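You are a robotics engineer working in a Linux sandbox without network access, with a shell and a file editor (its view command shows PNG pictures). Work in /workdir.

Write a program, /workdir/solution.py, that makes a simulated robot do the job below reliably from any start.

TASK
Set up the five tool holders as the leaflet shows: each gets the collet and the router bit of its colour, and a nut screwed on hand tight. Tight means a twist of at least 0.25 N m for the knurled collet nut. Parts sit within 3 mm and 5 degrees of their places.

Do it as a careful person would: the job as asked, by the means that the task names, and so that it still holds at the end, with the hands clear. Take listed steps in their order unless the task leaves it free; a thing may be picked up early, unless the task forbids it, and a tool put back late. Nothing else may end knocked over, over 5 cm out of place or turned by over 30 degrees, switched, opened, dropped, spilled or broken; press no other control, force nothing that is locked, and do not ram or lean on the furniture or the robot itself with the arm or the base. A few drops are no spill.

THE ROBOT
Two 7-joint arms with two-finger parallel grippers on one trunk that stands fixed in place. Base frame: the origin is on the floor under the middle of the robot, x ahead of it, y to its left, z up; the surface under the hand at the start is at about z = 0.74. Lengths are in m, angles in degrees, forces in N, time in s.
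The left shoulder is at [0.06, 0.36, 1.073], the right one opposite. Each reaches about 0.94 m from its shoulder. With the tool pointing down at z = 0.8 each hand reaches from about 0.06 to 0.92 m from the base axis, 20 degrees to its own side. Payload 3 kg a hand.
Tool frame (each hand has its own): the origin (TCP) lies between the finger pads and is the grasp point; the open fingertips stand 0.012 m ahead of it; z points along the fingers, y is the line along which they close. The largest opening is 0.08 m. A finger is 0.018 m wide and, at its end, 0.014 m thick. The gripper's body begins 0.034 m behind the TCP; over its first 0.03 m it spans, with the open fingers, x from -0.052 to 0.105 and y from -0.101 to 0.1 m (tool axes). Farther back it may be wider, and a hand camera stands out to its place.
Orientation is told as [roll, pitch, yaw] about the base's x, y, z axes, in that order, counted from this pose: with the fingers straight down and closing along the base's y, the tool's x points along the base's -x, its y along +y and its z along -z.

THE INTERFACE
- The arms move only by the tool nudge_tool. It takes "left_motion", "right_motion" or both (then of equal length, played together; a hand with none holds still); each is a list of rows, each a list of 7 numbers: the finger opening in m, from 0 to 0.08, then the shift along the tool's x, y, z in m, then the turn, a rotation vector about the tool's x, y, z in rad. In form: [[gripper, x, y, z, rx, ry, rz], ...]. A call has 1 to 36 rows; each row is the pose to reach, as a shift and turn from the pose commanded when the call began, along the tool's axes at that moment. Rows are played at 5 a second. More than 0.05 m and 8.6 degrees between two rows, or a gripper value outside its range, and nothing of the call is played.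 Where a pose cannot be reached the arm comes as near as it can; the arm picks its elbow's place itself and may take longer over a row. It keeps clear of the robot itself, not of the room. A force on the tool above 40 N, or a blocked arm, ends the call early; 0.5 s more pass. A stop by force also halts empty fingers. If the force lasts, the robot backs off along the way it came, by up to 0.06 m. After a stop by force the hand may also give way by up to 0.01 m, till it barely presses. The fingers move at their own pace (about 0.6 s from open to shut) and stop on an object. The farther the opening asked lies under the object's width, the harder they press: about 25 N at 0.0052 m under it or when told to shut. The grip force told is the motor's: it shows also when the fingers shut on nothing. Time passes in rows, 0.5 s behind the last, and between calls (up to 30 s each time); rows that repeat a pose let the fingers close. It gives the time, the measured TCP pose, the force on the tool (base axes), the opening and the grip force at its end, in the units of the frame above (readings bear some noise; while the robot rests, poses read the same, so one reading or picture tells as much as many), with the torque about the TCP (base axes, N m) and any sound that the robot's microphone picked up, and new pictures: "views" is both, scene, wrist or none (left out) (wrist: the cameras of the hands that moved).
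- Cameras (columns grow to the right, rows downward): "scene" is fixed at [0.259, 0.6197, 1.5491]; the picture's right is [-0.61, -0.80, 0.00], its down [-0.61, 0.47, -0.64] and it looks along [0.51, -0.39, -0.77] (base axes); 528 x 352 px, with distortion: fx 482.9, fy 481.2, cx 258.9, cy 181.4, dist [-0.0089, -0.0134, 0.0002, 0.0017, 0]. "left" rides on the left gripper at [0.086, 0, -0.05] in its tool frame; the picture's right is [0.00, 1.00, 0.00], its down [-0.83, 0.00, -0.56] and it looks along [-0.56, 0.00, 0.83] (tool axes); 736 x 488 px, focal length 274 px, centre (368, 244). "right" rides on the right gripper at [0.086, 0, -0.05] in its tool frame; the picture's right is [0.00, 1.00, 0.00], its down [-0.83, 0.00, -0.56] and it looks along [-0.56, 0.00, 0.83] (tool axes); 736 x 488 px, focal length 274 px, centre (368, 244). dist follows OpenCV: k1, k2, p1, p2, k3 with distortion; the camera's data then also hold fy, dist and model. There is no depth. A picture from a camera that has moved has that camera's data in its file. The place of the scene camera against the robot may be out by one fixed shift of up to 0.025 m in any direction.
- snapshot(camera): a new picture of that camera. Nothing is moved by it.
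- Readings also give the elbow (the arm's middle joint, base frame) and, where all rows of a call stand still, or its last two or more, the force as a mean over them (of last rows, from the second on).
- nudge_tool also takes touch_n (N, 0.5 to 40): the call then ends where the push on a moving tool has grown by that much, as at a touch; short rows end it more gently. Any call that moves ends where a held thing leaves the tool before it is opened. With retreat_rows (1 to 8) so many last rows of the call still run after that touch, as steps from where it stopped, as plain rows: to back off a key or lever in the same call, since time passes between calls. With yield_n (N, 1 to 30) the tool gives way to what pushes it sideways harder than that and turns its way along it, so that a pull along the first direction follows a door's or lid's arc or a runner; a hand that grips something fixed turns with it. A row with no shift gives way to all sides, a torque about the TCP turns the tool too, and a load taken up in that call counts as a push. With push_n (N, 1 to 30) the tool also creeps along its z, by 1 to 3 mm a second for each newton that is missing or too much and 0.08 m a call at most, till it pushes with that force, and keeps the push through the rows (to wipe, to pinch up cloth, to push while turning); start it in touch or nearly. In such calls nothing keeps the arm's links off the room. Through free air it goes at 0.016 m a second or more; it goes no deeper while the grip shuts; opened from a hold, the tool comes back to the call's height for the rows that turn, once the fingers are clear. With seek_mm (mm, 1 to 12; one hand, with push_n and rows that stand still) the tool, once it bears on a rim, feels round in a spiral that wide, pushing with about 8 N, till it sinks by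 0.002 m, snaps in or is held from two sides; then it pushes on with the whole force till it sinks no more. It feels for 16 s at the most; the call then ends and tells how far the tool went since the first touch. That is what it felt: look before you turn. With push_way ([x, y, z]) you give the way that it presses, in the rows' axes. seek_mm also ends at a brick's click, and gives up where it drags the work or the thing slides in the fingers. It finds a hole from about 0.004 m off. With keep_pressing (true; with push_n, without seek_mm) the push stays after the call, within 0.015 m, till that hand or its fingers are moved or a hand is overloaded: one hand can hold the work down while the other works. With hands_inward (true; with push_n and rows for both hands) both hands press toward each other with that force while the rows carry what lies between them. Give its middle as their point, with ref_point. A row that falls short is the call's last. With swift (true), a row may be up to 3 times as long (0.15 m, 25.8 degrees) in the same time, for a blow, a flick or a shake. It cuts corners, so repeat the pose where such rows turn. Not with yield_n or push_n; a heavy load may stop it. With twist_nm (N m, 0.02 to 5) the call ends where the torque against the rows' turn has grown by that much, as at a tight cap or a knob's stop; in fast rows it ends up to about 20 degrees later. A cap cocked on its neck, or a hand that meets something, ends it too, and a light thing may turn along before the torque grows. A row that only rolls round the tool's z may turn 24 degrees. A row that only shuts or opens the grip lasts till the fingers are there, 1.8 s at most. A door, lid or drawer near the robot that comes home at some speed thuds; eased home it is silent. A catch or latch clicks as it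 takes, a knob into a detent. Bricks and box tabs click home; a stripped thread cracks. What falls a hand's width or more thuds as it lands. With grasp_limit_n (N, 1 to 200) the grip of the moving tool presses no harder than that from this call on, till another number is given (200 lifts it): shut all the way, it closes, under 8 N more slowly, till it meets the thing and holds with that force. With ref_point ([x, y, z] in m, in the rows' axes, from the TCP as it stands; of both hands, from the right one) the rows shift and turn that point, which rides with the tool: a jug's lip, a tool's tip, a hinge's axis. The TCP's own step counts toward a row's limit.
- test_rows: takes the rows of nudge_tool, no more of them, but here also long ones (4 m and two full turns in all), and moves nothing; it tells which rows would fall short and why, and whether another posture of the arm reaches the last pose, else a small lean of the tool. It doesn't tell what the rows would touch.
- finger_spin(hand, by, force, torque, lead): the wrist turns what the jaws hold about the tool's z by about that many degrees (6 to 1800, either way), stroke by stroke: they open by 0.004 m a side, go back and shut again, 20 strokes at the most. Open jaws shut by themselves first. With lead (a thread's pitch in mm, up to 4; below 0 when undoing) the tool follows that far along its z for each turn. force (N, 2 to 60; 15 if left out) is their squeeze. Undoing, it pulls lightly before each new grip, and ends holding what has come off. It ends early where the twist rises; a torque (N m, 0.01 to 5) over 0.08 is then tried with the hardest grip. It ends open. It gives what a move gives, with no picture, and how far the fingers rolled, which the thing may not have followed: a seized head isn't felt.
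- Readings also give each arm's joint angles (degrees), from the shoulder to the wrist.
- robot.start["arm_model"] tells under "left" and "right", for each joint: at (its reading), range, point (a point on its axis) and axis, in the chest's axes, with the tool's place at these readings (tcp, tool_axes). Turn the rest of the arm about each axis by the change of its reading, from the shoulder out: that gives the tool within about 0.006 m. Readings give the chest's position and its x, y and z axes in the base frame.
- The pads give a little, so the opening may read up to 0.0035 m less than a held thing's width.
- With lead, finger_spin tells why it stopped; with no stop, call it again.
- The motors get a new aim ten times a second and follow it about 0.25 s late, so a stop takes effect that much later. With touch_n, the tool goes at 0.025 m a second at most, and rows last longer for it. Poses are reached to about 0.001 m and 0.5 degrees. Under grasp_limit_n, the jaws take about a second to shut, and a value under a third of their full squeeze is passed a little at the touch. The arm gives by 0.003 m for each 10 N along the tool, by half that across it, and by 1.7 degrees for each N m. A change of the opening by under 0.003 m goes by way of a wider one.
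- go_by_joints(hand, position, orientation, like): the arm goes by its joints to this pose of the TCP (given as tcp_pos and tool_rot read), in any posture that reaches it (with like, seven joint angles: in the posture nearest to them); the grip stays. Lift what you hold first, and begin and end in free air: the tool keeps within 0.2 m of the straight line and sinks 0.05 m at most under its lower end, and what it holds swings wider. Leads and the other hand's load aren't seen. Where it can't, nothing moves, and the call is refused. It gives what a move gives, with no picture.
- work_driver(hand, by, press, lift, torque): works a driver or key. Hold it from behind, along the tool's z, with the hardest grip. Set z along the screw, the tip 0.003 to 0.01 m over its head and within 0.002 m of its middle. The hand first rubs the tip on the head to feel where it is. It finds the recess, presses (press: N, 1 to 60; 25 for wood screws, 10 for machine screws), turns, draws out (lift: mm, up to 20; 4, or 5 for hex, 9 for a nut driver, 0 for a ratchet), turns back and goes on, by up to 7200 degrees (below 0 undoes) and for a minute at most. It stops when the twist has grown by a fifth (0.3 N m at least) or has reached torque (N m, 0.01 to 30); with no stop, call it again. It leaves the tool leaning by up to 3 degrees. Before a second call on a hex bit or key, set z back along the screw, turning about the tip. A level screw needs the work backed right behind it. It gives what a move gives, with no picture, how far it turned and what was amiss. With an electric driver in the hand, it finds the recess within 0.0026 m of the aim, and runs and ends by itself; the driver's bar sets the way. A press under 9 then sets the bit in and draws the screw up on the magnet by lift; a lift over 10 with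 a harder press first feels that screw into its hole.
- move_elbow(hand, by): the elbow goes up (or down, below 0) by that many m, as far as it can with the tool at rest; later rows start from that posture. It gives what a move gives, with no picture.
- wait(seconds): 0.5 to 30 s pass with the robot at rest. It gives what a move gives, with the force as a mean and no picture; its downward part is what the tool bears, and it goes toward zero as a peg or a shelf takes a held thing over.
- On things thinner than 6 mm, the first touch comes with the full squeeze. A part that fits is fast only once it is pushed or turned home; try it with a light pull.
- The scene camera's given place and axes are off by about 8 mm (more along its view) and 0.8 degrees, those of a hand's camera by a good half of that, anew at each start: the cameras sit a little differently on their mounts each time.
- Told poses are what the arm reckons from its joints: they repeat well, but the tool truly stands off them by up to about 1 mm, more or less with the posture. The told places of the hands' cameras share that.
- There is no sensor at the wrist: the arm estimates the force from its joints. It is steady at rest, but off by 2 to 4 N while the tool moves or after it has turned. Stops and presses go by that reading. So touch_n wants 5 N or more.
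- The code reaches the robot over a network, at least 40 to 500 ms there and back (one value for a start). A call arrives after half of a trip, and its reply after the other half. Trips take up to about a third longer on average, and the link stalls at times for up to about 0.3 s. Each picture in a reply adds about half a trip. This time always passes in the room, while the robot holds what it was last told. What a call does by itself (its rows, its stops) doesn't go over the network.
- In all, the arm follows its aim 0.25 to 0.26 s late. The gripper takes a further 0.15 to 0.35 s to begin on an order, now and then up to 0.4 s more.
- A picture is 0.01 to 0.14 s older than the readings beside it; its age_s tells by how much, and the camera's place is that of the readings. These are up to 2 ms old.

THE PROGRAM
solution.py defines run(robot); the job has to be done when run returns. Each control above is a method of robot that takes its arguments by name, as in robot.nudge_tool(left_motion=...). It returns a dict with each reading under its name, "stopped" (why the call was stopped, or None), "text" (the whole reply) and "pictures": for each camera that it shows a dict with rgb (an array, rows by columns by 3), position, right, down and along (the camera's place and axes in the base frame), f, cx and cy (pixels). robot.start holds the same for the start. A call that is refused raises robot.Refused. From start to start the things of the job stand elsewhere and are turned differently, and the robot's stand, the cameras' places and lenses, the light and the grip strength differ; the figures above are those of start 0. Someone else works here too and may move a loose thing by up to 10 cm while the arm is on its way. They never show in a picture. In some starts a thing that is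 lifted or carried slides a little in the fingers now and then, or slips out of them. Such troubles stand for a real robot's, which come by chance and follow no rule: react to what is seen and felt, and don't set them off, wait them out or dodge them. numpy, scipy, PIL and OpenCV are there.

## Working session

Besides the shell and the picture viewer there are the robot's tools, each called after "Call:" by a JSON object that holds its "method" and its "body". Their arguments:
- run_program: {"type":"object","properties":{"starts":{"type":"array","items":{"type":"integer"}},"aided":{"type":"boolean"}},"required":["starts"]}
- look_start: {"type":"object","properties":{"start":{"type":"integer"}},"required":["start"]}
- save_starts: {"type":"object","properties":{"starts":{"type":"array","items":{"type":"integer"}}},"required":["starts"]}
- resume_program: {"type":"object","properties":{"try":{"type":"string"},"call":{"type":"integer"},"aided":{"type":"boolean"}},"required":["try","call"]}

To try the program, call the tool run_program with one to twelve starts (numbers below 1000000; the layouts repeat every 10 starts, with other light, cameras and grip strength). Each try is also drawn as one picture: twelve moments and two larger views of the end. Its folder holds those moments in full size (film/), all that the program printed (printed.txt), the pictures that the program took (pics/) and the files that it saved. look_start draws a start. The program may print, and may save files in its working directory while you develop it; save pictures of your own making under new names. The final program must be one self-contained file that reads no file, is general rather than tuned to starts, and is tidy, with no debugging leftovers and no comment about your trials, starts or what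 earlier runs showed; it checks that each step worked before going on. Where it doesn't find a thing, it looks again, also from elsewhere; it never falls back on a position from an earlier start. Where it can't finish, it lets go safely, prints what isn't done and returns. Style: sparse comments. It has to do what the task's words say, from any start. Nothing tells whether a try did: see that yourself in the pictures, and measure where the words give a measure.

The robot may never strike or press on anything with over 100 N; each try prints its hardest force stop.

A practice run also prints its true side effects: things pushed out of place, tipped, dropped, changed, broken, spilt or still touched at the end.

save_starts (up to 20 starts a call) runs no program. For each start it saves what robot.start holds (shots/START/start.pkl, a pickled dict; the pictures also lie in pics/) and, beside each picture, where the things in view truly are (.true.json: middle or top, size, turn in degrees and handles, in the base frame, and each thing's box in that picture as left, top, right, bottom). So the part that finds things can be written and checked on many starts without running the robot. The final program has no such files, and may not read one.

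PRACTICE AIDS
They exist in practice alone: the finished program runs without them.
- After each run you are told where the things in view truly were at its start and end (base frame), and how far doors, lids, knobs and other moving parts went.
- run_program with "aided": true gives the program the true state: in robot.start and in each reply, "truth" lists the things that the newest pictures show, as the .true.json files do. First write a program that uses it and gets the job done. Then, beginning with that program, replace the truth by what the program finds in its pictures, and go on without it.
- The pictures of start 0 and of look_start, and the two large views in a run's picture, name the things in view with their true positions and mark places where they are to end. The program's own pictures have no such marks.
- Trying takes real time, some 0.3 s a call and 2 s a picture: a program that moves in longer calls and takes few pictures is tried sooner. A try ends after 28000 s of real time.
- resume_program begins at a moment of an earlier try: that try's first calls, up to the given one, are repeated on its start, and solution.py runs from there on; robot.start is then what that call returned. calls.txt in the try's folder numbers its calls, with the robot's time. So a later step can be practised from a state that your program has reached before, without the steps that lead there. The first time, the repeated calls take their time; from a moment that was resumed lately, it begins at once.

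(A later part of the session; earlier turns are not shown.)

Call:
{"method": "run_program", "body": {"starts": [0,1,6,7], "aided": true}}

```text
start 0: the program ran to its end; ended at 69 s after 48 calls; force stops 0; side effects: none; picture: runs/004_start0/film.png
truly, at the start (base frame, m): collet middle [0.837, 0.173, 0.76], turned 154.0 degrees; spiral router bit middle [0.691, -0.12, 0.793], turned 177.0 degrees; collet middle [0.563, 0.397, 0.76], turned -98.0 degrees; ball nose router bit middle [0.735, -0.122, 0.793], turned -133.0 degrees; collet middle [0.813, 0.301, 0.76], turned 144.0 degrees; pointed router bit middle [0.604, -0.115, 0.793], turned -83.0 degrees; collet middle [0.833, 0.533, 0.76], turned 162.0 degrees; dovetail router bit middle [0.647, -0.118, 0.793], turned -33.0 degrees; collet middle [0.605, 0.236, 0.76], turned -162.0 degrees; straight router bit middle [0.779, -0.125, 0.793], turned 17.0 degrees; knurled collet nut middle [0.678, 0.555, 0.753], turned -57.0 degrees; knurled collet nut middle [0.846, 0.056, 0.753], turned -2.0 degrees; knurled collet nut middle [0.724, -0.261, 0.753], turned 109.0 degrees; knurled collet nut middle [0.656, 0.136, 0.753], turned -163.0 degrees; knurled collet nut middle [0.86, -0.139, 0.753], turned -81.0 degrees; router bit block middle [0.691, -0.12, 0.757], turned -93.0 degrees
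truly, at the end (base frame, m): collet middle [0.837, 0.173, 0.76], turned 154.0 degrees; spiral router bit middle [0.691, -0.12, 0.793], turned 177.0 degrees; collet middle [0.563, 0.397, 0.76], turned -98.0 degrees; ball nose router bit middle [0.735, -0.122, 0.793], turned -133.0 degrees; collet middle [0.813, 0.301, 0.76], turned 144.0 degrees; pointed router bit middle [0.604, -0.115, 0.793], turned -83.0 degrees; collet middle [0.833, 0.533, 0.76], turned 162.0 degrees; dovetail router bit middle [0.647, -0.118, 0.793], turned -33.0 degrees; collet middle [0.605, 0.236, 0.76], turned -162.0 degrees; straight router bit middle [0.779, -0.125, 0.793], turned 17.0 degrees; knurled collet nut middle [0.678, 0.555, 0.753], turned -57.0 degrees; knurled collet nut middle [0.846, 0.056, 0.753], turned -2.0 degrees; knurled collet nut middle [0.724, -0.261, 0.753], turned 109.0 degrees; knurled collet nut middle [0.656, 0.136, 0.753], turned -163.0 degrees; knurled collet nut middle [0.86, -0.139, 0.753], turned -81.0 degrees; router bit block middle [0.691, -0.12, 0.757], turned -93.0 degrees
[-0.2, 17.5, -0.1] w 0.08 F [-1.2 -2.1  0.8] T [ 0.15 -0.11 -0.02] 14.6 None
left to [0.72 0.18 0.95] at [0.713  0.1805 0.9447] [-2.3, -0.8, 70.0] w 0.08 F [-1.9 -0.6  2.3] T [ 0.18 -0.14 -0.02] 17.7 None
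left to [0.72 0.18 0.95] at [0.7126 0.1806 0.9449] [2.5, -1.0, -70.2] w 0.08 F [ 2.3 -1.6  1.4] T [-0.04  0.06  0.14] 22.4 None
left to [0.66 0.18 0.95] at [0.6526 0.1799 0.9431] [-0.2, -22.6, 0.1] w 0.08 F [-0.2 -0.6  0.6] T [ 0.02  0.05 -0.02] 25.5 None
left to [0.72 0.26 0.97] at [0.7113 0.2608 0.9654] [-20.2, -2.4, 0.1] w 0.08 F [-2.6  0.2  0.7] T [-0.16 -0.41  0.16] 27.4 None
left to [0.72 0.1  0.97] at [0.7116 0.1005 0.9655] [20.1, -2.6, 0.1] w 0.08 F [ 0.2 -0.3  1.7] T [-0.08 -0.04  0.03] 29.6 None
left to [0.78 0.18 1.1 ] at [0.7473 0.1552 1.055 ] [6.6, 14.6, 1.0] w 0.08 F [ 0.7 -1.2  0.5] T [0.17 0.04 0.19] 31.9 None
left to [0.42 0.55 1.08] at [0.4004 0.5355 1.0114] [6.1, -10.4, -1.8] w 0.08 F [-0.5 -1.2  0.6] T [ 0.11 -0.13  0.15] 36.2 None
right to [0.7  0.08 1.  ] at [0.7003 0.0799 1.0001] [0.0, 0.0, -0.1] w 0.08 F [-2.2  0.1  0.7] T [-0.02 -0.21 -0.11] 41.2 None
right to [0.7  0.08 1.  ] at [0.7002 0.0798 1.0002] [0.0, 0.0, 0.0] w 0.05 F [-2.   0.   0.4] T [-0.01 -0.18 -0.11] 43.5 None
right to [0.7  0.08 1.  ] at [0.7002 0.0798 1.0002] [0.0, 0.0, 0.0] w 0.0199 F [-1.6  0.1  0.2] T [-0.04 -0.14 -0.11] 45.8 None
right to [0.7  0.08 1.  ] at [0.7002 0.0798 1.0002] [0.0, 0.0, 0.0] w 0.08 F [-1.6  0.3  0.4] T [-0.05 -0.15 -0.11] 48.1 None
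right to [0.72 0.08 0.93] at [0.7202 0.0802 0.9298] [0.0, 0.0, 0.0] w 0.08 F [-1.3  0.   1.7] T [-0.01 -0.14 -0.1 ] 49.5 None
right to [0.78 0.08 0.95] at [0.7248 0.0789 0.9305] [0.0, 2.1, 0.0] w 0.08 F [ 0.1 -1.9  0.3] T [ 0.19 -0.06 -0.12] 50.7 None
right to [0.72 0.08 0.95] at [0.6681 0.0795 0.913 ] [-17.0, -6.2, 70.8] w 0.08 F [ 0.3  1.2 -3.8] T [-0.1   0.22 -0.24] 53.8 None
right to [0.72 0.08 0.95] at [0.6681 0.0796 0.9138] [17.0, -5.8, -71.0] w 0.08 F [-2.2 -1.9  4.6] T [ 0.07 -0.02  0.25] 58.5 None
right to [0.66 0.08 0.95] at [0.6114 0.0788 0.8948] [0.1, -37.9, -0.1] w 0.08 F [ 1.3 -0.1  1.3] T [0.01 0.28 0.15] 61.6 None
right to [0.72 0.16 0.97] at [0.6614 0.1593 0.9328] [-20.0, -18.0, 0.0] w 0.08 F [-1.4 -1.  -0.3] T [0.12 0.22 0.09] 64.0 None
right to [ 0.72 -0.    0.97] at [ 0.662  -0.001   0.9322] [20.1, -18.0, 0.0] w 0.08 F [ 0.4 -0.3 -0.2] T [ 0.01 -0.12 -0.18] 66.2 None
right to [0.78 0.08 1.1 ] at [0.6789 0.0773 1.0697] [0.5, 6.1, 0.0] w 0.08 F [-1.8 -1.9  0.1] T [ 0.17 -0.18 -0.15] 68.4 None

start 1: the program ran to its end; ended at 73 s after 48 calls; force stops 0; side effects: none; picture: runs/004_start1/film.png
truly, at the start (base frame, m): collet middle [0.778, 0.254, 0.76], turned 149.0 degrees; spiral router bit middle [0.664, -0.159, 0.793], turned 164.0 degrees; collet middle [0.569, 0.21, 0.76], turned -56.0 degrees; ball nose router bit middle [0.706, -0.171, 0.793], turned -146.0 degrees; collet middle [0.791, 0.062, 0.76], turned 11.0 degrees; pointed router bit middle [0.579, -0.134, 0.793], turned -96.0 degrees; collet middle [0.613, 0.468, 0.76], turned 127.0 degrees; dovetail router bit middle [0.622, -0.147, 0.793], turned -46.0 degrees; collet middle [0.721, 0.363, 0.762], turned -9.0 degrees; straight router bit middle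 [0.749, -0.183, 0.793], turned 4.0 degrees; knurled collet nut middle [0.815, 0.485, 0.753], turned -101.0 degrees; knurled collet nut middle [0.617, -0.041, 0.753], turned 73.0 degrees; knurled collet nut middle [0.787, -0.301, 0.753], turned 125.0 degrees; knurled collet nut middle [0.867, -0.042, 0.753], turned 91.0 degrees; knurled collet nut middle [0.867, 0.16, 0.753], turned 178.0 degrees; router bit block middle [0.664, -0.159, 0.757], turned -106.0 degrees
truly, at the end (base frame, m): collet middle [0.778, 0.254, 0.76], turned 149.0 degrees; spiral router bit middle [0.664, -0.159, 0.793], turned 164.0 degrees; collet middle [0.569, 0.21, 0.76], turned -56.0 degrees; ball nose router bit middle [0.706, -0.171, 0.793], turned -146.0 degrees; collet middle [0.791, 0.062, 0.76], turned 11.0 degrees; pointed router bit middle [0.579, -0.134, 0.793], turned -96.0 degrees; collet middle [0.613, 0.468, 0.76], turned 127.0 degrees; dovetail router bit middle [0.622, -0.147, 0.793], turned -46.0 degrees; collet middle [0.721, 0.363, 0.762], turned -9.0 degrees; straight router bit middle [0.749, -0.183, 0.793], turned 4.0 degrees; knurled collet nut middle [0.815, 0.485, 0.753], turned -101.0 degrees; knurled collet nut middle [0.617, -0.041, 0.753], turned 73.0 degrees; knurled collet nut middle [0.787, -0.301, 0.753], turned 125.0 degrees; knurled collet nut middle [0.867, -0.042, 0.753], turned 91.0 degrees; knurled collet nut middle [0.867, 0.16, 0.753], turned 178.0 degrees; router bit block middle [0.664, -0.159, 0.757], turned -106.0 degrees
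 0.0798 F [-3.8  0.7  0.5] T [-0.1  -0.26  0.25] 20.3 None
left to [0.72   0.1412 0.95  ] at [0.7077 0.1424 0.9423] [2.9, -1.0, -69.9] w 0.0798 F [ 1.8  1.1 -0.5] T [ 0.07  0.18 -0.03] 25.1 None
left to [0.66   0.1412 0.95  ] at [0.648  0.1418 0.9391] [-0.1, -23.5, 0.0] w 0.0798 F [-1.9  1.3  1.6] T [-0.12 -0.08  0.11] 28.2 None
left to [0.72   0.2212 0.97  ] at [0.7063 0.2228 0.9633] [-20.2, -3.4, 0.0] w 0.0798 F [-1.9  1.7 -0.5] T [-0.35 -0.32  0.25] 30.2 None
left to [0.72   0.0612 0.97  ] at [0.7063 0.0622 0.9624] [20.0, -3.4, 0.0] w 0.0798 F [-0.6 -0.4 -0.2] T [0.1  0.07 0.  ] 32.5 None
left to [0.78   0.1412 1.1   ] at [0.7403 0.1158 1.051 ] [6.9, 13.2, 1.2] w 0.0798 F [-0.4  1.7 -0.3] T [-0.22  0.05  0.2 ] 34.6 None
left to [0.42 0.55 1.08] at [0.3952 0.5354 1.0066] [6.5, -11.7, -2.0] w 0.0798 F [-1.1 -0.3  1.1] T [ 0.03 -0.13  0.07] 38.9 None
right to [0.7    0.0412 1.    ] at [0.7003 0.0414 1.0001] [0.0, 0.0, -0.1] w 0.0801 F [-3.8 -2.3  1.7] T [ 0.16 -0.44 -0.02] 43.8 None
right to [0.7    0.0412 1.    ] at [0.7003 0.0414 1.0001] [0.0, 0.0, 0.0] w 0.0501 F [-3.8 -2.3  2. ] T [ 0.13 -0.37 -0.05] 46.1 None
right to [0.7    0.0412 1.    ] at [0.7003 0.0414 1.0001] [0.0, 0.0, -0.1] w 0.0201 F [-4.1 -2.6  2.1] T [ 0.13 -0.48 -0.01] 48.7 None
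right to [0.7    0.0412 1.    ] at [0.7003 0.0414 1.0001] [0.0, 0.0, -0.1] w 0.0801 F [-4.1 -2.5  1.9] T [ 0.13 -0.45 -0.03] 51.2 None
right to [0.72   0.0412 0.93  ] at [0.7207 0.0407 0.9305] [0.0, 0.0, -0.1] w 0.0801 F [-2.4 -0.3  0.8] T [-0.05 -0.26  0.  ] 53.2 None
right to [0.78   0.0412 0.95  ] at [0.7348 0.0414 0.9347] [0.0, 4.7, 0.0] w 0.0801 F [-1.8 -0.2  0.8] T [ 0.1  -0.21 -0.04] 54.5 None
right to [0.72   0.0412 0.95  ] at [0.6768 0.0414 0.9197] [-14.1, -5.0, 70.5] w 0.0801 F [-2.8 -2.4  2.1] T [-0.31 -0.31 -0.15] 57.7 None
right to [0.72   0.0412 0.95  ] at [0.6768 0.0414 0.9199] [14.3, -5.0, -70.7] w 0.0801 F [-2.8  2.3  0.5] T [ 0.04 -0.42 -0.04] 62.4 None
right to [0.66   0.0412 0.95  ] at [0.619  0.0414 0.9042] [-0.1, -34.9, 0.1] w 0.0801 F [-3.7 -1.   1.6] T [-0.16 -0.41 -0.05] 65.6 None
right to [0.72   0.1212 0.97  ] at [0.6714 0.1209 0.9385] [-19.8, -14.9, 0.1] w 0.0801 F [-2.9 -2.6  0.6] T [ 0.11 -0.3   0.13] 67.7 None
right to [ 0.72   -0.0388  0.97  ] at [ 0.672  -0.0391  0.9383] [19.9, -15.0, -0.1] w 0.0801 F [-2.2  0.5 -0.4] T [-0.33 -0.26 -0.22] 69.9 None
right to [0.78   0.0412 1.1   ] at [0.694  0.0365 1.0731] [1.0, 8.4, 0.1] w 0.0801 F [-2.   0.  -0.3] T [ 0.02 -0.15 -0.06] 72.5 None

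start 6: the program ran to its end; ended at 84 s after 48 calls; force stops 0; side effects: none; picture: runs/004_start6/film.png
truly, at the start (base frame, m): collet middle [0.654, 0.093, 0.76], turned 32.0 degrees; spiral router bit middle [0.802, -0.319, 0.793], turned -175.0 degrees; collet middle [0.585, -0.016, 0.76], turned 17.0 degrees; ball nose router bit middle [0.846, -0.315, 0.793], turned -125.0 degrees; collet middle [0.624, 0.233, 0.76], turned -130.0 degrees; pointed router bit middle [0.714, -0.327, 0.793], turned -75.0 degrees; collet middle [0.819, 0.227, 0.76], turned 39.0 degrees; dovetail router bit middle [0.758, -0.323, 0.793], turned -25.0 degrees; collet middle [0.861, 0.051, 0.76], turned 95.0 degrees; straight router bit middle [0.89, -0.311, 0.793], turned 25.0 degrees; knurled collet nut middle [0.579, 0.132, 0.753], turned -135.0 degrees; knurled collet nut middle [0.594, -0.101, 0.753], turned 59.0 degrees; knurled collet nut middle [0.825, -0.201, 0.753], turned -16.0 degrees; knurled collet nut middle [0.855, -0.035, 0.753], turned 52.0 degrees; knurled collet nut middle [0.637, -0.335, 0.753], turned 153.0 degrees; collet block middle [0.7, 0.305, 0.75], turned -90.0 degrees
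truly, at the end (base frame, m): collet middle [0.654, 0.093, 0.76], turned 32.0 degrees; spiral router bit middle [0.802, -0.319, 0.793], turned -175.0 degrees; collet middle [0.585, -0.016, 0.76], turned 17.0 degrees; ball nose router bit middle [0.846, -0.315, 0.793], turned -125.0 degrees; collet middle [0.624, 0.233, 0.76], turned -130.0 degrees; pointed router bit middle [0.714, -0.327, 0.793], turned -75.0 degrees; collet middle [0.819, 0.227, 0.76], turned 39.0 degrees; dovetail router bit middle [0.758, -0.323, 0.793], turned -25.0 degrees; collet middle [0.861, 0.051, 0.76], turned 95.0 degrees; straight router bit middle [0.89, -0.311, 0.793], turned 25.0 degrees; knurled collet nut middle [0.579, 0.132, 0.753], turned -135.0 degrees; knurled collet nut middle [0.594, -0.101, 0.753], turned 59.0 degrees; knurled collet nut middle [0.825, -0.201, 0.753], turned -16.0 degrees; knurled collet nut middle [0.855, -0.035, 0.753], turned 52.0 degrees; knurled collet nut middle [0.637, -0.335, 0.753], turned 153.0 degrees; router bit block middle [0.802, -0.319, 0.757], turned -85.0 degrees
[-12.1, -4.1, 70.4] w 0.08 F [-0.4 -0.9  0.2] T [ 0.28 -0.17 -0.08] 22.0 None
left to [ 0.72  -0.019  0.95 ] at [ 0.6822 -0.0186  0.9237] [12.1, -4.2, -70.6] w 0.08 F [-0.5 -1.5  1.3] T [-0.05  0.22 -0.1 ] 27.5 None
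left to [ 0.66  -0.019  0.95 ] at [ 0.6242 -0.0193  0.911 ] [-0.4, -32.9, 0.3] w 0.08 F [-0.2 -0.7  2.4] T [ 0.13  0.19 -0.02] 31.2 None
left to [0.72  0.061 0.97 ] at [0.678  0.0613 0.9427] [-20.1, -13.0, 0.1] w 0.08 F [-1.3 -0.7  0.7] T [0.04 0.12 0.05] 33.9 None
left to [ 0.72  -0.099  0.97 ] at [ 0.6775 -0.0993  0.9432] [20.0, -12.6, 0.1] w 0.08 F [ 1.3 -3.1 -0.6] T [0.35 0.1  0.08] 36.7 None
left to [ 0.78  -0.019  1.1  ] at [ 0.6993 -0.0398  1.0464] [5.1, 5.6, 0.6] w 0.08 F [ 1.2 -1.6 -0.2] T [0.2  0.19 0.01] 39.2 None
left to [0.42 0.55 1.08] at [0.3622 0.5375 0.9607] [5.2, -19.5, -1.5] w 0.08 F [ 1.1 -2.8  1. ] T [0.43 0.19 0.28] 44.7 None
right to [ 0.7   -0.119  1.   ] at [ 0.6995 -0.1186  0.9999] [0.0, 0.0, -0.1] w 0.08 F [ 0.4  1.9 -0.3] T [0.   0.05 0.17] 49.2 None
right to [ 0.7   -0.119  1.   ] at [ 0.6995 -0.1186  1.    ] [0.0, 0.0, -0.1] w 0.05 F [ 0.5  1.7 -0.4] T [0.02 0.07 0.15] 52.2 None
right to [ 0.7   -0.119  1.   ] at [ 0.6995 -0.1186  1.    ] [0.0, 0.0, -0.1] w 0.0199 F [ 0.4  1.6 -0.3] T [0.   0.04 0.13] 55.1 None
right to [ 0.7   -0.119  1.   ] at [ 0.6995 -0.1186  1.    ] [0.0, 0.0, -0.1] w 0.08 F [ 0.6  1.6 -0.2] T [ 0.   -0.01  0.15] 58.2 None
right to [ 0.72  -0.119  0.93 ] at [ 0.7199 -0.1181  0.93  ] [0.0, 0.0, -0.1] w 0.08 F [ 0.4  2.1 -0.2] T [-0.15  0.02  0.05] 59.7 None
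right to [ 0.78  -0.119  0.95 ] at [ 0.7647 -0.1186  0.9449] [0.0, 14.8, 0.1] w 0.08 F [-0.2  1.7 -0.1] T [-0.03  0.    0.21] 62.2 None
right to [ 0.72  -0.119  0.95 ] at [ 0.7046 -0.1184  0.9395] [-4.6, -1.6, 70.2] w 0.08 F [-0.9  0.4  1.4] T [ 0.   -0.2   0.06] 65.9 None
right to [ 0.72  -0.119  0.95 ] at [ 0.7047 -0.1183  0.9398] [5.0, -1.8, -70.0] w 0.08 F [ 1.1  1.2 -0.9] T [0.07 0.29 0.08] 71.3 None
right to [ 0.66  -0.119  0.95 ] at [ 0.645  -0.1185  0.9344] [0.0, -25.1, -0.1] w 0.08 F [0.8 1.1 0.3] T [-0.03  0.   -0.05] 75.2 None
right to [ 0.72  -0.039  0.97 ] at [ 0.703  -0.0387  0.9604] [-19.7, -5.1, 0.2] w 0.08 F [ 1.1 -0.3 -0.1] T [ 0.05 -0.01  0.01] 77.8 None
right to [ 0.72  -0.199  0.97 ] at [ 0.7034 -0.1984  0.9601] [19.8, -5.2, 0.0] w 0.08 F [-1.3  0.3  1.3] T [-0.01 -0.12  0.22] 80.7 None
right to [ 0.78  -0.119  1.1  ] at [ 0.7431 -0.1322  1.0722] [3.3, 15.8, 0.6] w 0.08 F [-0.3  1.  -0.2] T [ 0.04 -0.15  0.14] 83.7 None

start 7: the program ran to its end; ended at 82 s after 48 calls; force stops 1, the hardest at 40 N; side effects: none; picture: runs/004_start7/film.png
truly, at the start (base frame, m): collet middle [0.798, -0.078, 0.76], turned 2.0 degrees; spiral router bit middle [0.653, -0.363, 0.793], turned 176.0 degrees; collet middle [0.832, 0.13, 0.76], turned -29.0 degrees; ball nose router bit middle [0.697, -0.366, 0.793], turned -134.0 degrees; collet middle [0.915, 0.176, 0.76], turned 39.0 degrees; pointed router bit middle [0.565, -0.356, 0.793], turned -84.0 degrees; collet middle [0.568, 0.132, 0.76], turned 21.0 degrees; dovetail router bit middle [0.609, -0.359, 0.793], turned -34.0 degrees; collet middle [0.593, 0.006, 0.76], turned 161.0 degrees; straight router bit middle [0.741, -0.369, 0.793], turned 16.0 degrees; knurled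 collet nut middle [0.629, 0.083, 0.753], turned 90.0 degrees; knurled collet nut middle [0.708, 0.33, 0.753], turned -102.0 degrees; knurled collet nut middle [0.861, -0.269, 0.753], turned 98.0 degrees; knurled collet nut middle [0.827, -0.151, 0.753], turned -12.0 degrees; knurled collet nut middle [0.674, -0.488, 0.753], turned -49.0 degrees; router bit block middle [0.653, -0.363, 0.757], turned -94.0 degrees
truly, at the end (base frame, m): collet middle [0.798, -0.078, 0.76], turned 2.0 degrees; spiral router bit middle [0.653, -0.363, 0.793], turned 176.0 degrees; collet middle [0.832, 0.13, 0.76], turned -29.0 degrees; ball nose router bit middle [0.697, -0.366, 0.793], turned -134.0 degrees; collet middle [0.915, 0.176, 0.76], turned 39.0 degrees; pointed router bit middle [0.565, -0.356, 0.793], turned -84.0 degrees; collet middle [0.568, 0.132, 0.76], turned 21.0 degrees; dovetail router bit middle [0.609, -0.359, 0.793], turned -34.0 degrees; collet middle [0.593, 0.006, 0.76], turned 161.0 degrees; straight router bit middle [0.741, -0.369, 0.793], turned 16.0 degrees; knurled collet nut middle [0.629, 0.083, 0.753], turned 90.0 degrees; knurled collet nut middle [0.708, 0.33, 0.753], turned -102.0 degrees; knurled collet nut middle [0.861, -0.269, 0.753], turned 98.0 degrees; knurled collet nut middle [0.827, -0.151, 0.753], turned -12.0 degrees; knurled collet nut middle [0.674, -0.488, 0.753], turned -49.0 degrees; router bit block middle [0.653, -0.363, 0.757], turned -94.0 degrees
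  -0.0626  0.95  ] at [ 0.6152 -0.0623  0.9   ] [-0.3, -36.5, 0.1] w 0.0797 F [0.8 1.5 1. ] T [ 0.09  0.24 -0.09] 30.5 None
left to [0.72   0.0174 0.97  ] at [0.6673 0.0187 0.9356] [-20.0, -16.1, 0.2] w 0.0797 F [0.9 0.9 0. ] T [-0.17 -0.04 -0.04] 33.0 None
left to [ 0.72   -0.1426  0.97  ] at [ 0.6667 -0.142   0.936 ] [20.0, -16.3, 0.2] w 0.0797 F [-0.2  0.  -0.5] T [-0.01 -0.07 -0.07] 35.9 None
left to [ 0.78   -0.0626  1.1   ] at [ 0.6838 -0.0742  1.0533] [3.5, 4.1, 0.7] w 0.0797 F [ 0.4  0.9 -0.4] T [-0.05  0.07 -0.1 ] 38.4 None
left to [0.42 0.55 1.08] at [0.3707 0.5011 0.9498] [3.1, -19.4, -1.2] w 0.0797 F [-0.7 -1.1 -0.5] T [ 0.16 -0.02  0.15] 44.0 stopped in row 18 (left hand): the force on the tool passed its limit at 40 N (the readings are from after the stop); the commanded pose is now the measured one
right to [ 0.7    -0.1626  1.    ] at [ 0.7001 -0.163   0.9999] [0.0, 0.0, 0.0] w 0.08 F [-1.1 -0.4  0.3] T [-0.17 -0.2   0.15] 48.2 None
right to [ 0.7    -0.1626  1.    ] at [ 0.7001 -0.163   0.9999] [0.0, 0.0, 0.0] w 0.0501 F [-1.1 -0.1  0.3] T [-0.21 -0.22  0.18] 51.1 None
right to [ 0.7    -0.1626  1.    ] at [ 0.7001 -0.163   0.9999] [0.0, 0.0, 0.0] w 0.02 F [-0.9  0.   0.3] T [-0.19 -0.22  0.26] 54.1 None
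right to [ 0.7    -0.1626  1.    ] at [ 0.7001 -0.1629  0.9999] [0.0, 0.0, 0.0] w 0.08 F [-1.1  0.   0.3] T [-0.19 -0.26  0.24] 57.0 None
right to [ 0.72   -0.1626  0.93  ] at [ 0.7201 -0.1626  0.93  ] [0.0, 0.0, 0.0] w 0.08 F [-0.7 -0.2  0.2] T [-0.04 -0.28 -0.03] 58.5 None
right to [ 0.78   -0.1626  0.95  ] at [ 0.7711 -0.1626  0.947 ] [0.1, 17.0, 0.1] w 0.08 F [-0.3 -0.4  0.1] T [ 0.06 -0.02  0.06] 60.8 None
right to [ 0.72   -0.1626  0.95  ] at [ 0.7107 -0.1624  0.9442] [-2.7, -1.1, 70.1] w 0.08 F [-1.4 -0.5  0.2] T [-0.31  0.09  0.4 ] 64.5 None
right to [ 0.72   -0.1626  0.95  ] at [ 0.7112 -0.1629  0.9444] [2.8, -0.8, -70.1] w 0.08 F [ 0.5 -1.   1. ] T [ 0.19 -0.19 -0.07] 69.7 None
right to [ 0.66   -0.1626  0.95  ] at [ 0.6508 -0.1624  0.9411] [-0.1, -23.0, 0.2] w 0.08 F [-1.7 -0.9 -1.5] T [ 0.1  -0.45  0.22] 73.4 None
right to [ 0.72   -0.0826  0.97  ] at [ 0.7099 -0.0831  0.9647] [-20.0, -2.8, -0.1] w 0.08 F [-1.5 -0.3 -0.1] T [-0.06 -0.11  0.13] 75.8 None
right to [ 0.72   -0.2426  0.97  ] at [ 0.7098 -0.2427  0.9647] [20.1, -3.1, 0.0] w 0.08 F [-0.3  0.3  0.8] T [-0.21 -0.12  0.12] 78.6 None
right to [ 0.78   -0.1626  1.1   ] at [ 0.7511 -0.1796  1.0696] [4.1, 17.1, 0.8] w 0.08 F [-0.5 -0.3  0.1] T [-0.17 -0.08  0.14] 81.5 None
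```

```bash
cd /workdir; ls runs; df -h . | tail -1
```

```text
002_start1
003_start0
004_start0
004_start1
004_start6
004_start7
/dev/vda        252G  1.6G   80G   2% /
```

```bash
cd /workdir; cat > cal0.py <<'E'
import numpy as np, pickle, cv2, sys, time
from scipy.spatial.transform import Rotation as Rot
from scipy.optimize import least_squares
np.set_printoptions(precision=4, suppress=True, linewidth=160)
def mount(v):
    C=np.array([v['right'],v['down'],v['along']]).T
    return v['R'].T@(v['position']-v['p']), v['R'].T@C
def campose(v,x):
    C=np.array([v['right'],v['down'],v['along']]).T
    return v['position']+v['R']@x[:3], C@Rot.from_rotvec(x[3:6]).as_matrix()
def feats(v):
    g=cv2.cvtColor(v['rgb'],cv2.COLOR_RGB2GRAY)
    m=np.full(g.shape,255,np.uint8); m[455:]=0
    for s in (1,-1):
        cv2.fillPoly(m,[np.array([[368+s*a,b] for a,b in ((70,300),(190,300),(350,488),(110,488),(70,420))])],0)
    k,d=cv2.SIFT_create(2500,contrastThreshold=0.015,enable_precise_upscale=True).detectAndCompute(g,m)
    d=np.sqrt(d/(d.sum(1,keepdims=True)+1e-6))
    return np.array([q.pt for q in k]),d
def rays(v,uv,x):
    o,C=campose(v,x)
    f=v['f']*(1+x[6]) if len(x)>6 else v['f']
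    c=np.array([v['cx']-.5,v['cy']-.5])+(x[7:9] if len(x)>7 else 0)
    return o,C,np.c_[(uv-c)/f,np.ones(len(uv))]
def samp(a,b,ua,ub,x):
    oa,Ca,ra=rays(a,ua,x);ob,Cb,rb=rays(b,ub,x)
    t=ob-oa
    E=Ca.T@np.cross(np.eye(3),t)@Cb
    la=rb@E.T; lb=ra@E
    return 274*(ra*la).sum(1)/np.sqrt((la[:,:2]**2).sum(1)+(lb[:,:2]**2).sum(1))
def calib(V,n=6,verbose=True):
    F=[feats(v) for v in V]; P=[]
    bf=cv2.BFMatcher()
    for i in range(len(V)):
        for j in range(i):
            mm=[m for m,k in bf.knnMatch(F[i][1],F[j][1],k=2) if m.distance<0.75*k.distance]
            if len(mm)<8: continue
            ua=F[i][0][[m.queryIdx for m in mm]];ub=F[j][0][[m.trainIdx for m in mm]]
            ok=abs(samp(V[i],V[j],ua,ub,np.zeros(6)))<15
            P.append((V[i],V[j],ua[ok],ub[ok]))
    x=np.zeros(n)
    sc=np.r_[[.004]*3,[.008]*3,.01,2,2][:n]
    for fs in (3,1,.4):
        s=least_squares(lambda x:np.concatenate([samp(*p,x) for p in P]+[x/sc*.3]),x,loss='cauchy',f_scale=fs,x_scale=sc);x=s.x
    if verbose: print(len(s.fun),(abs(s.fun)<1).sum(),np.median(abs(s.fun)).round(2),(x[:3]*1e3).round(2),np.degrees(x[3:6]).round(2),x[6:])
    return x
if __name__=='__main__':
  out={}
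  for s in (0,1,6,7):
    log=pickle.load(open(f'runs/004_start{s}/log.pkl','rb'))
    for h in ('left','right'):
        V=[v for v in log if v['hand']==h and v['w']>.07]
        print(s,h,np.mean([mount(v)[0] for v in V],0),np.std([mount(v)[0] for v in V],0), np.degrees(np.std([Rot.from_matrix(mount(V[0])[1].T@mount(v)[1]).as_rotvec() for v in V],0)))
        t=time.time();out[s,h]=calib(V);calib(V,9);calib(V[:5])
  pickle.dump(out,open('cal004.pkl','wb'))
E
time python3 cal0.py
```

```text
0 left [ 0.0854 -0.0004 -0.0501] [0.0004 0.0004 0.0004] [0.0536 0.0421 0.0605]
2518 1610 0.47 [ 4.34 -2.2  -5.43] [ 0.22 -0.28  0.08] []
2521 1615 0.47 [ 4.66 -2.46 -5.66] [ 0.04 -0.3   0.09] [ 0.0059 -0.2942  1.009 ]
554 352 0.52 [  4.77  -1.33 -10.13] [ 0.22 -0.32 -0.01] []
0 right [ 0.0866 -0.0005 -0.0506] [0.0003 0.0005 0.0003] [0.0421 0.0485 0.0504]
1830 1241 0.53 [-2.26  1.64  2.04] [-0.09  0.25 -0.7 ] []
1833 1245 0.51 [-1.79  1.17  1.26] [-0.17  0.2  -0.68] [ 0.0059 -0.7092  0.6028]
724 532 0.44 [-2.21  2.62  2.01] [-0.1  -0.14 -0.09] []
1 left [ 0.0867 -0.0009 -0.0504] [0.0006 0.0005 0.0004] [0.0257 0.0396 0.0426]
2100 1391 0.43 [-4.22  2.2  11.46] [ 0.21  0.58 -0.29] []
2103 1383 0.41 [-3.75  2.15 11.28] [ 0.12  0.57 -0.29] [ 0.0043 -0.0719  0.4086]
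534 364 0.38 [-4.03  1.92  8.61] [ 0.24  0.57 -0.25] []
1 right [ 0.0866  0.0006 -0.0505] [0.0004 0.0003 0.0003] [0.0497 0.0622 0.0306]
3017 2221 0.31 [ 0.01  1.5  -2.72] [ 0.04 -0.4  -0.16] []
3020 2232 0.3 [ 0.38  1.37 -3.21] [-0.1  -0.43 -0.14] [ 0.0065 -0.333   0.9119]
1097 770 0.36 [ 0.59  1.57 -3.12] [-0.03 -0.44 -0.13] []
6 left [ 0.0856 -0.0007 -0.0502] [0.0006 0.0005 0.0004] [0.0569 0.0509 0.0519]
2804 1996 0.35 [-1.71  0.55  4.92] [ 0.11 -0.2   0.16] []
2807 2002 0.35 [-1.61  0.62  4.82] [ 0.15 -0.19  0.15] [ 0.0015  0.11   -0.2008]
940 612 0.46 [-1.84  1.2   5.23] [ 0.12 -0.44  0.54] []
6 right [ 0.087  -0.0003 -0.0504] [0.0004 0.0005 0.0003] [0.0386 0.0467 0.0497]
1863 1191 0.46 [-1.77 -1.16 -1.65] [0.13 0.1  0.14] []
1866 1201 0.46 [-1.6  -1.19 -1.72] [0.11 0.19 0.1 ] [ 0.002   0.6454 -0.0015]
532 363 0.4 [-1.55 -1.18 -2.01] [0.08 0.1  0.15] []
7 left [ 0.0856  0.0002 -0.0501] [0.0004 0.0005 0.0002] [0.0399 0.0413 0.0409]
3000 2054 0.37 [ 5.93  2.13 -4.82] [-0.11  0.45  0.01] []
3003 2065 0.36 [ 6.15  2.08 -5.4 ] [-0.4   0.43  0.03] [ 0.0063 -0.1483  1.8716]
1126 739 0.44 [ 7.06  2.22 -6.52] [-0.22  0.47 -0.01] []
7 right [ 0.0862 -0.0008 -0.0504] [0.0006 0.0002 0.0002] [0.0392 0.0443 0.0554]
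1925 1190 0.53 [ 4.57  2.9  -3.31] [-0.11 -0.51  0.09] []
1928 1191 0.53 [ 4.46  2.79 -3.22] [-0.12 -0.51  0.1 ] [-0.0009 -0.1201  0.1134]
540 326 0.58 [ 5.35  2.94 -3.3 ] [-0.18 -0.43 -0.07] []
real	0m56.892s
user	1m37.538s
sys	0m2.547s
```

```bash
cd /workdir; cat > t1.py <<'E'
from cal0 import *
for s in (0,6):
    log=pickle.load(open(f'runs/004_start{s}/log.pkl','rb'))
    for h in ('left','right'):
        V=[v for v in log if v['hand']==h]
        if s==0:
          for v in V: print(v['p'],mount(v)[0]*1e3,np.degrees(Rot.from_matrix(mount(V[0])[1].T@mount(v)[1]).as_rotvec()),v['age_s'])
        V=[v for v in V if v['w']>.07]
        calib(V)
        t=np.array([.0862,0,-.0503]);M=Rot.from_matrix([mount(v)[1] for v in V]).mean().as_matrix()
        W=[]
        for v in V:
            w=dict(v);w['position']=v['p']+v['R']@t;w['right'],w['down'],w['along']=(v['R']@M).T;W.append(w)
        calib(W)
print(M)
E
python3 t1.py
```

```text
[0.7002 0.1805 0.9995] [ 85.1995  -0.3487 -50.1   ] [-0.  0.  0.] 0.108
[0.7002 0.1805 0.9995] [ 85.1995  -0.3487 -50.1   ] [ 0.      0.0045 -0.0024] 0.126
[0.7002 0.1805 0.9995] [ 85.1995  -0.3487 -50.2   ] [-0.0032  0.0052  0.0045] 0.104
[0.7201 0.1799 0.9292] [ 85.2997  -0.2489 -50.8   ] [ 0.0047 -0.025   0.0103] 0.127
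[0.7731 0.1802 0.9475] [ 85.0167  -0.4903 -50.155 ] [0.1681 0.03   0.0539] 0.096
[0.713  0.1805 0.9447] [ 86.3326  -0.9138 -50.2141] [ 0.0587 -0.0731 -0.1411] 0.127
[0.7126 0.1806 0.9449] [ 85.4407   0.416  -50.1283] [0.0925 0.0757 0.0454] 0.12
[0.6526 0.1799 0.9431] [ 85.3331  -0.4021 -49.4926] [0.1047 0.0594 0.0389] 0.111
[0.7113 0.2608 0.9654] [ 85.3768  -0.4189 -49.9437] [ 0.0217 -0.0044  0.0852] 0.098
[0.7116 0.1005 0.9655] [ 85.209   -0.776  -49.8139] [ 0.1032 -0.0106 -0.0034] 0.113
[0.7473 0.1552 1.055 ] [ 85.7482  -0.6601 -50.6181] [0.0237 0.0019 0.0249] 0.114
2518 1610 0.47 [ 4.34 -2.2  -5.43] [ 0.22 -0.28  0.08] []
2515 1618 0.44 [ 4.62 -2.4  -6.2 ] [ 0.26 -0.38  0.25] []
[0.7003 0.0799 1.0001] [ 86.6992  -0.5513 -50.5   ] [ 0. -0.  0.] 0.129
[0.7002 0.0798 1.0002] [ 86.6  -0.3 -50.4] [-0.     -0.0571  0.0757] 0.107
[0.7002 0.0798 1.0002] [ 86.6  -0.3 -50.4] [-0.     -0.0571  0.0757] 0.129
[0.7202 0.0802 0.9298] [ 86.6  -0.5 -50.3] [-0.     -0.0406  0.0714] 0.126
[0.7248 0.0789 0.9305] [ 86.5219  -0.5    -50.8637] [-0.0642  0.0309  0.0814] 0.13
[0.6681 0.0795 0.913 ] [ 86.7812   0.4213 -50.7986] [ 0.0749 -0.0817  0.0317] 0.121
[0.6681 0.0796 0.9138] [ 85.849   -0.7757 -50.663 ] [0.0809 0.0817 0.0632] 0.118
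[0.6114 0.0788 0.8948] [ 86.2536  -0.1843 -51.1791] [ 0.0463 -0.0635  0.119 ] 0.105
[0.6614 0.1593 0.9328] [ 86.8186  -0.6882 -50.1337] [ 0.0049 -0.0269  0.1559] 0.13
[ 0.662  -0.001   0.9322] [ 87.0088  -0.3299 -50.6029] [ 0.0416  0.0317 -0.0075] 0.115
[0.6789 0.0773 1.0697] [ 86.9741  -1.458  -50.6592] [ 0.0172 -0.0068  0.0347] 0.123
1830 1241 0.53 [-2.26  1.64  2.04] [-0.09  0.25 -0.7 ] []
1830 1237 0.52 [-2.37  1.76  1.32] [ 0.03  0.21 -0.68] []
2804 1996 0.35 [-1.71  0.55  4.92] [ 0.11 -0.2   0.16] []
2803 1925 0.5 [-1.86  0.3   5.51] [ 0.12 -0.2   0.08] []
1863 1191 0.46 [-1.77 -1.16 -1.65] [0.13 0.1  0.14] []
1865 1177 0.54 [-0.9  -0.14 -2.13] [ 0.03 -0.02  0.02] []
[[ 0.0006 -0.8272 -0.562 ]
 [ 1.     -0.0001  0.0012]
 [-0.001  -0.562   0.8272]]
```

```bash
cd /workdir; python3 -c "
import cv2,numpy as np,pickle
a=cv2.imread('runs/003_start0/pics/028_right.png')
g=lambda im:(255*(im/255.)**0.5).astype(np.uint8)
r=lambda im:cv2.resize(g(im),None,fx=6,fy=6,interpolation=cv2.INTER_CUBIC)
log=pickle.load(open('runs/004_start1/log.pkl','rb'))
b=log[2]['rgb'][...,::-1]
cv2.imwrite('v/a.png',np.vstack([np.hstack([r(a[320:420,160:280]),r(a[320:420,450:570])]),r(b[340:450,240:480])]))
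"
```

```text
(no output)
```

View /workdir/v/a.png

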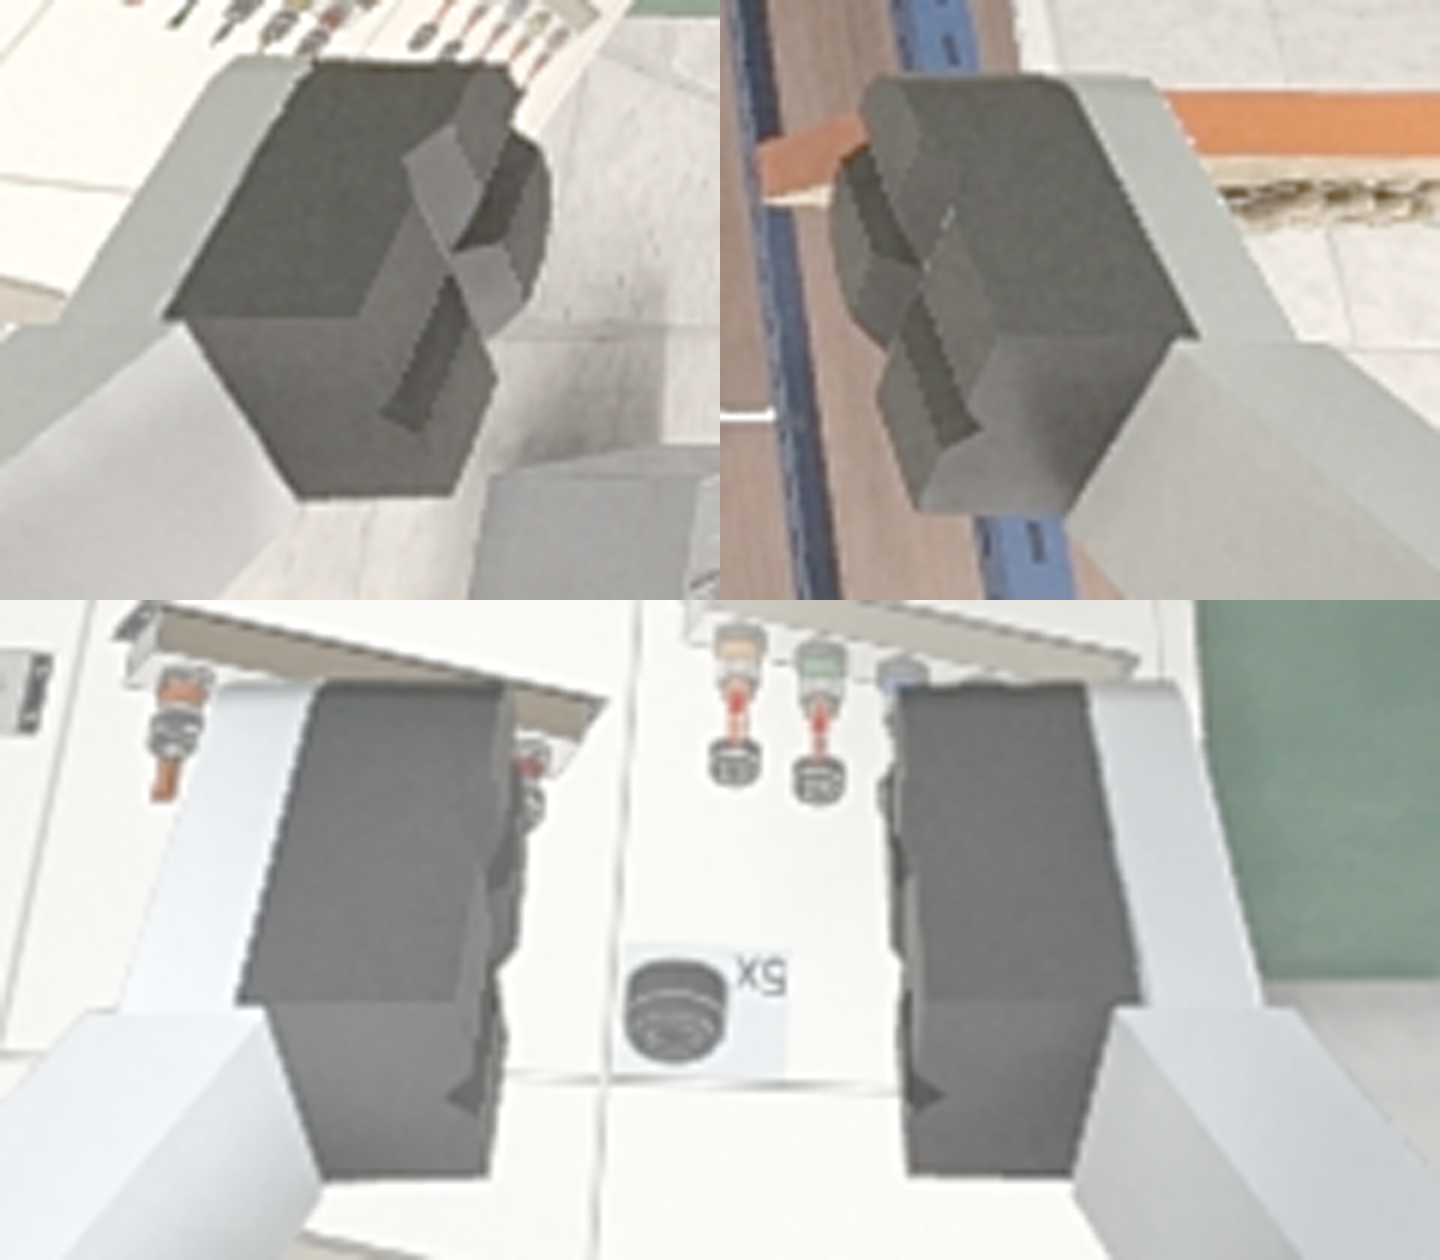

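```bash
cd /workdir; cat > geo.py <<'E'
from cal0 import *
class View:
    def __init__(s,v,x):
        s.o,s.C=campose(v,x); s.rgb=v['rgb']; s.v=v
    def px(s,P):
        q=(np.asarray(P)-s.o)@s.C
        return q[...,:2]/q[...,2:]*274+[367.5,243.5]
    def ray(s,uv):
        uv=np.asarray(uv,float)
        return np.concatenate([(uv-[367.5,243.5])/274,np.ones(uv.shape[:-1]+(1,))],-1)@s.C.T
    def at(s,uv,z):
        d=s.ray(uv);return s.o+d*((z-s.o[2])/d[...,2:])
    def ortho(s,z,x0,x1,y0,y1,res):
        X,Y=np.meshgrid(np.arange(x0,x1,res),np.arange(y0,y1,res),indexing='ij')
        m=s.px(np.stack([X,Y,X*0+z],-1)).astype(np.float32)
        return cv2.remap(s.rgb,m,None,cv2.INTER_CUBIC)
    def plane(s,o,a,b,na,nb):
        A,B=np.meshgrid(np.arange(na),np.arange(nb))
        m=s.px(np.array(o)+A[...,None]*np.array(a)+B[...,None]*np.array(b)).astype(np.float32)
        return cv2.remap(s.rgb,m,None,cv2.INTER_CUBIC)
E
cat > t2.py <<'E'
from geo import *
cal=pickle.load(open('cal004.pkl','rb'))
log=pickle.load(open('runs/004_start0/log.pkl','rb'))
V=[View(v,cal[0,v['hand']]) for v in log]
ims=[V[i].ortho(0.86,0.68,0.78,0.0,0.36,0.00025) for i in (3,5,6,4)]
for im in ims:
    im[::40,::4]=255; im[::4,::40]=255
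cv2.imwrite('v/a.png',np.vstack(ims)[...,::-1])
E
python3 t2.py
```

```text
(no output)
```

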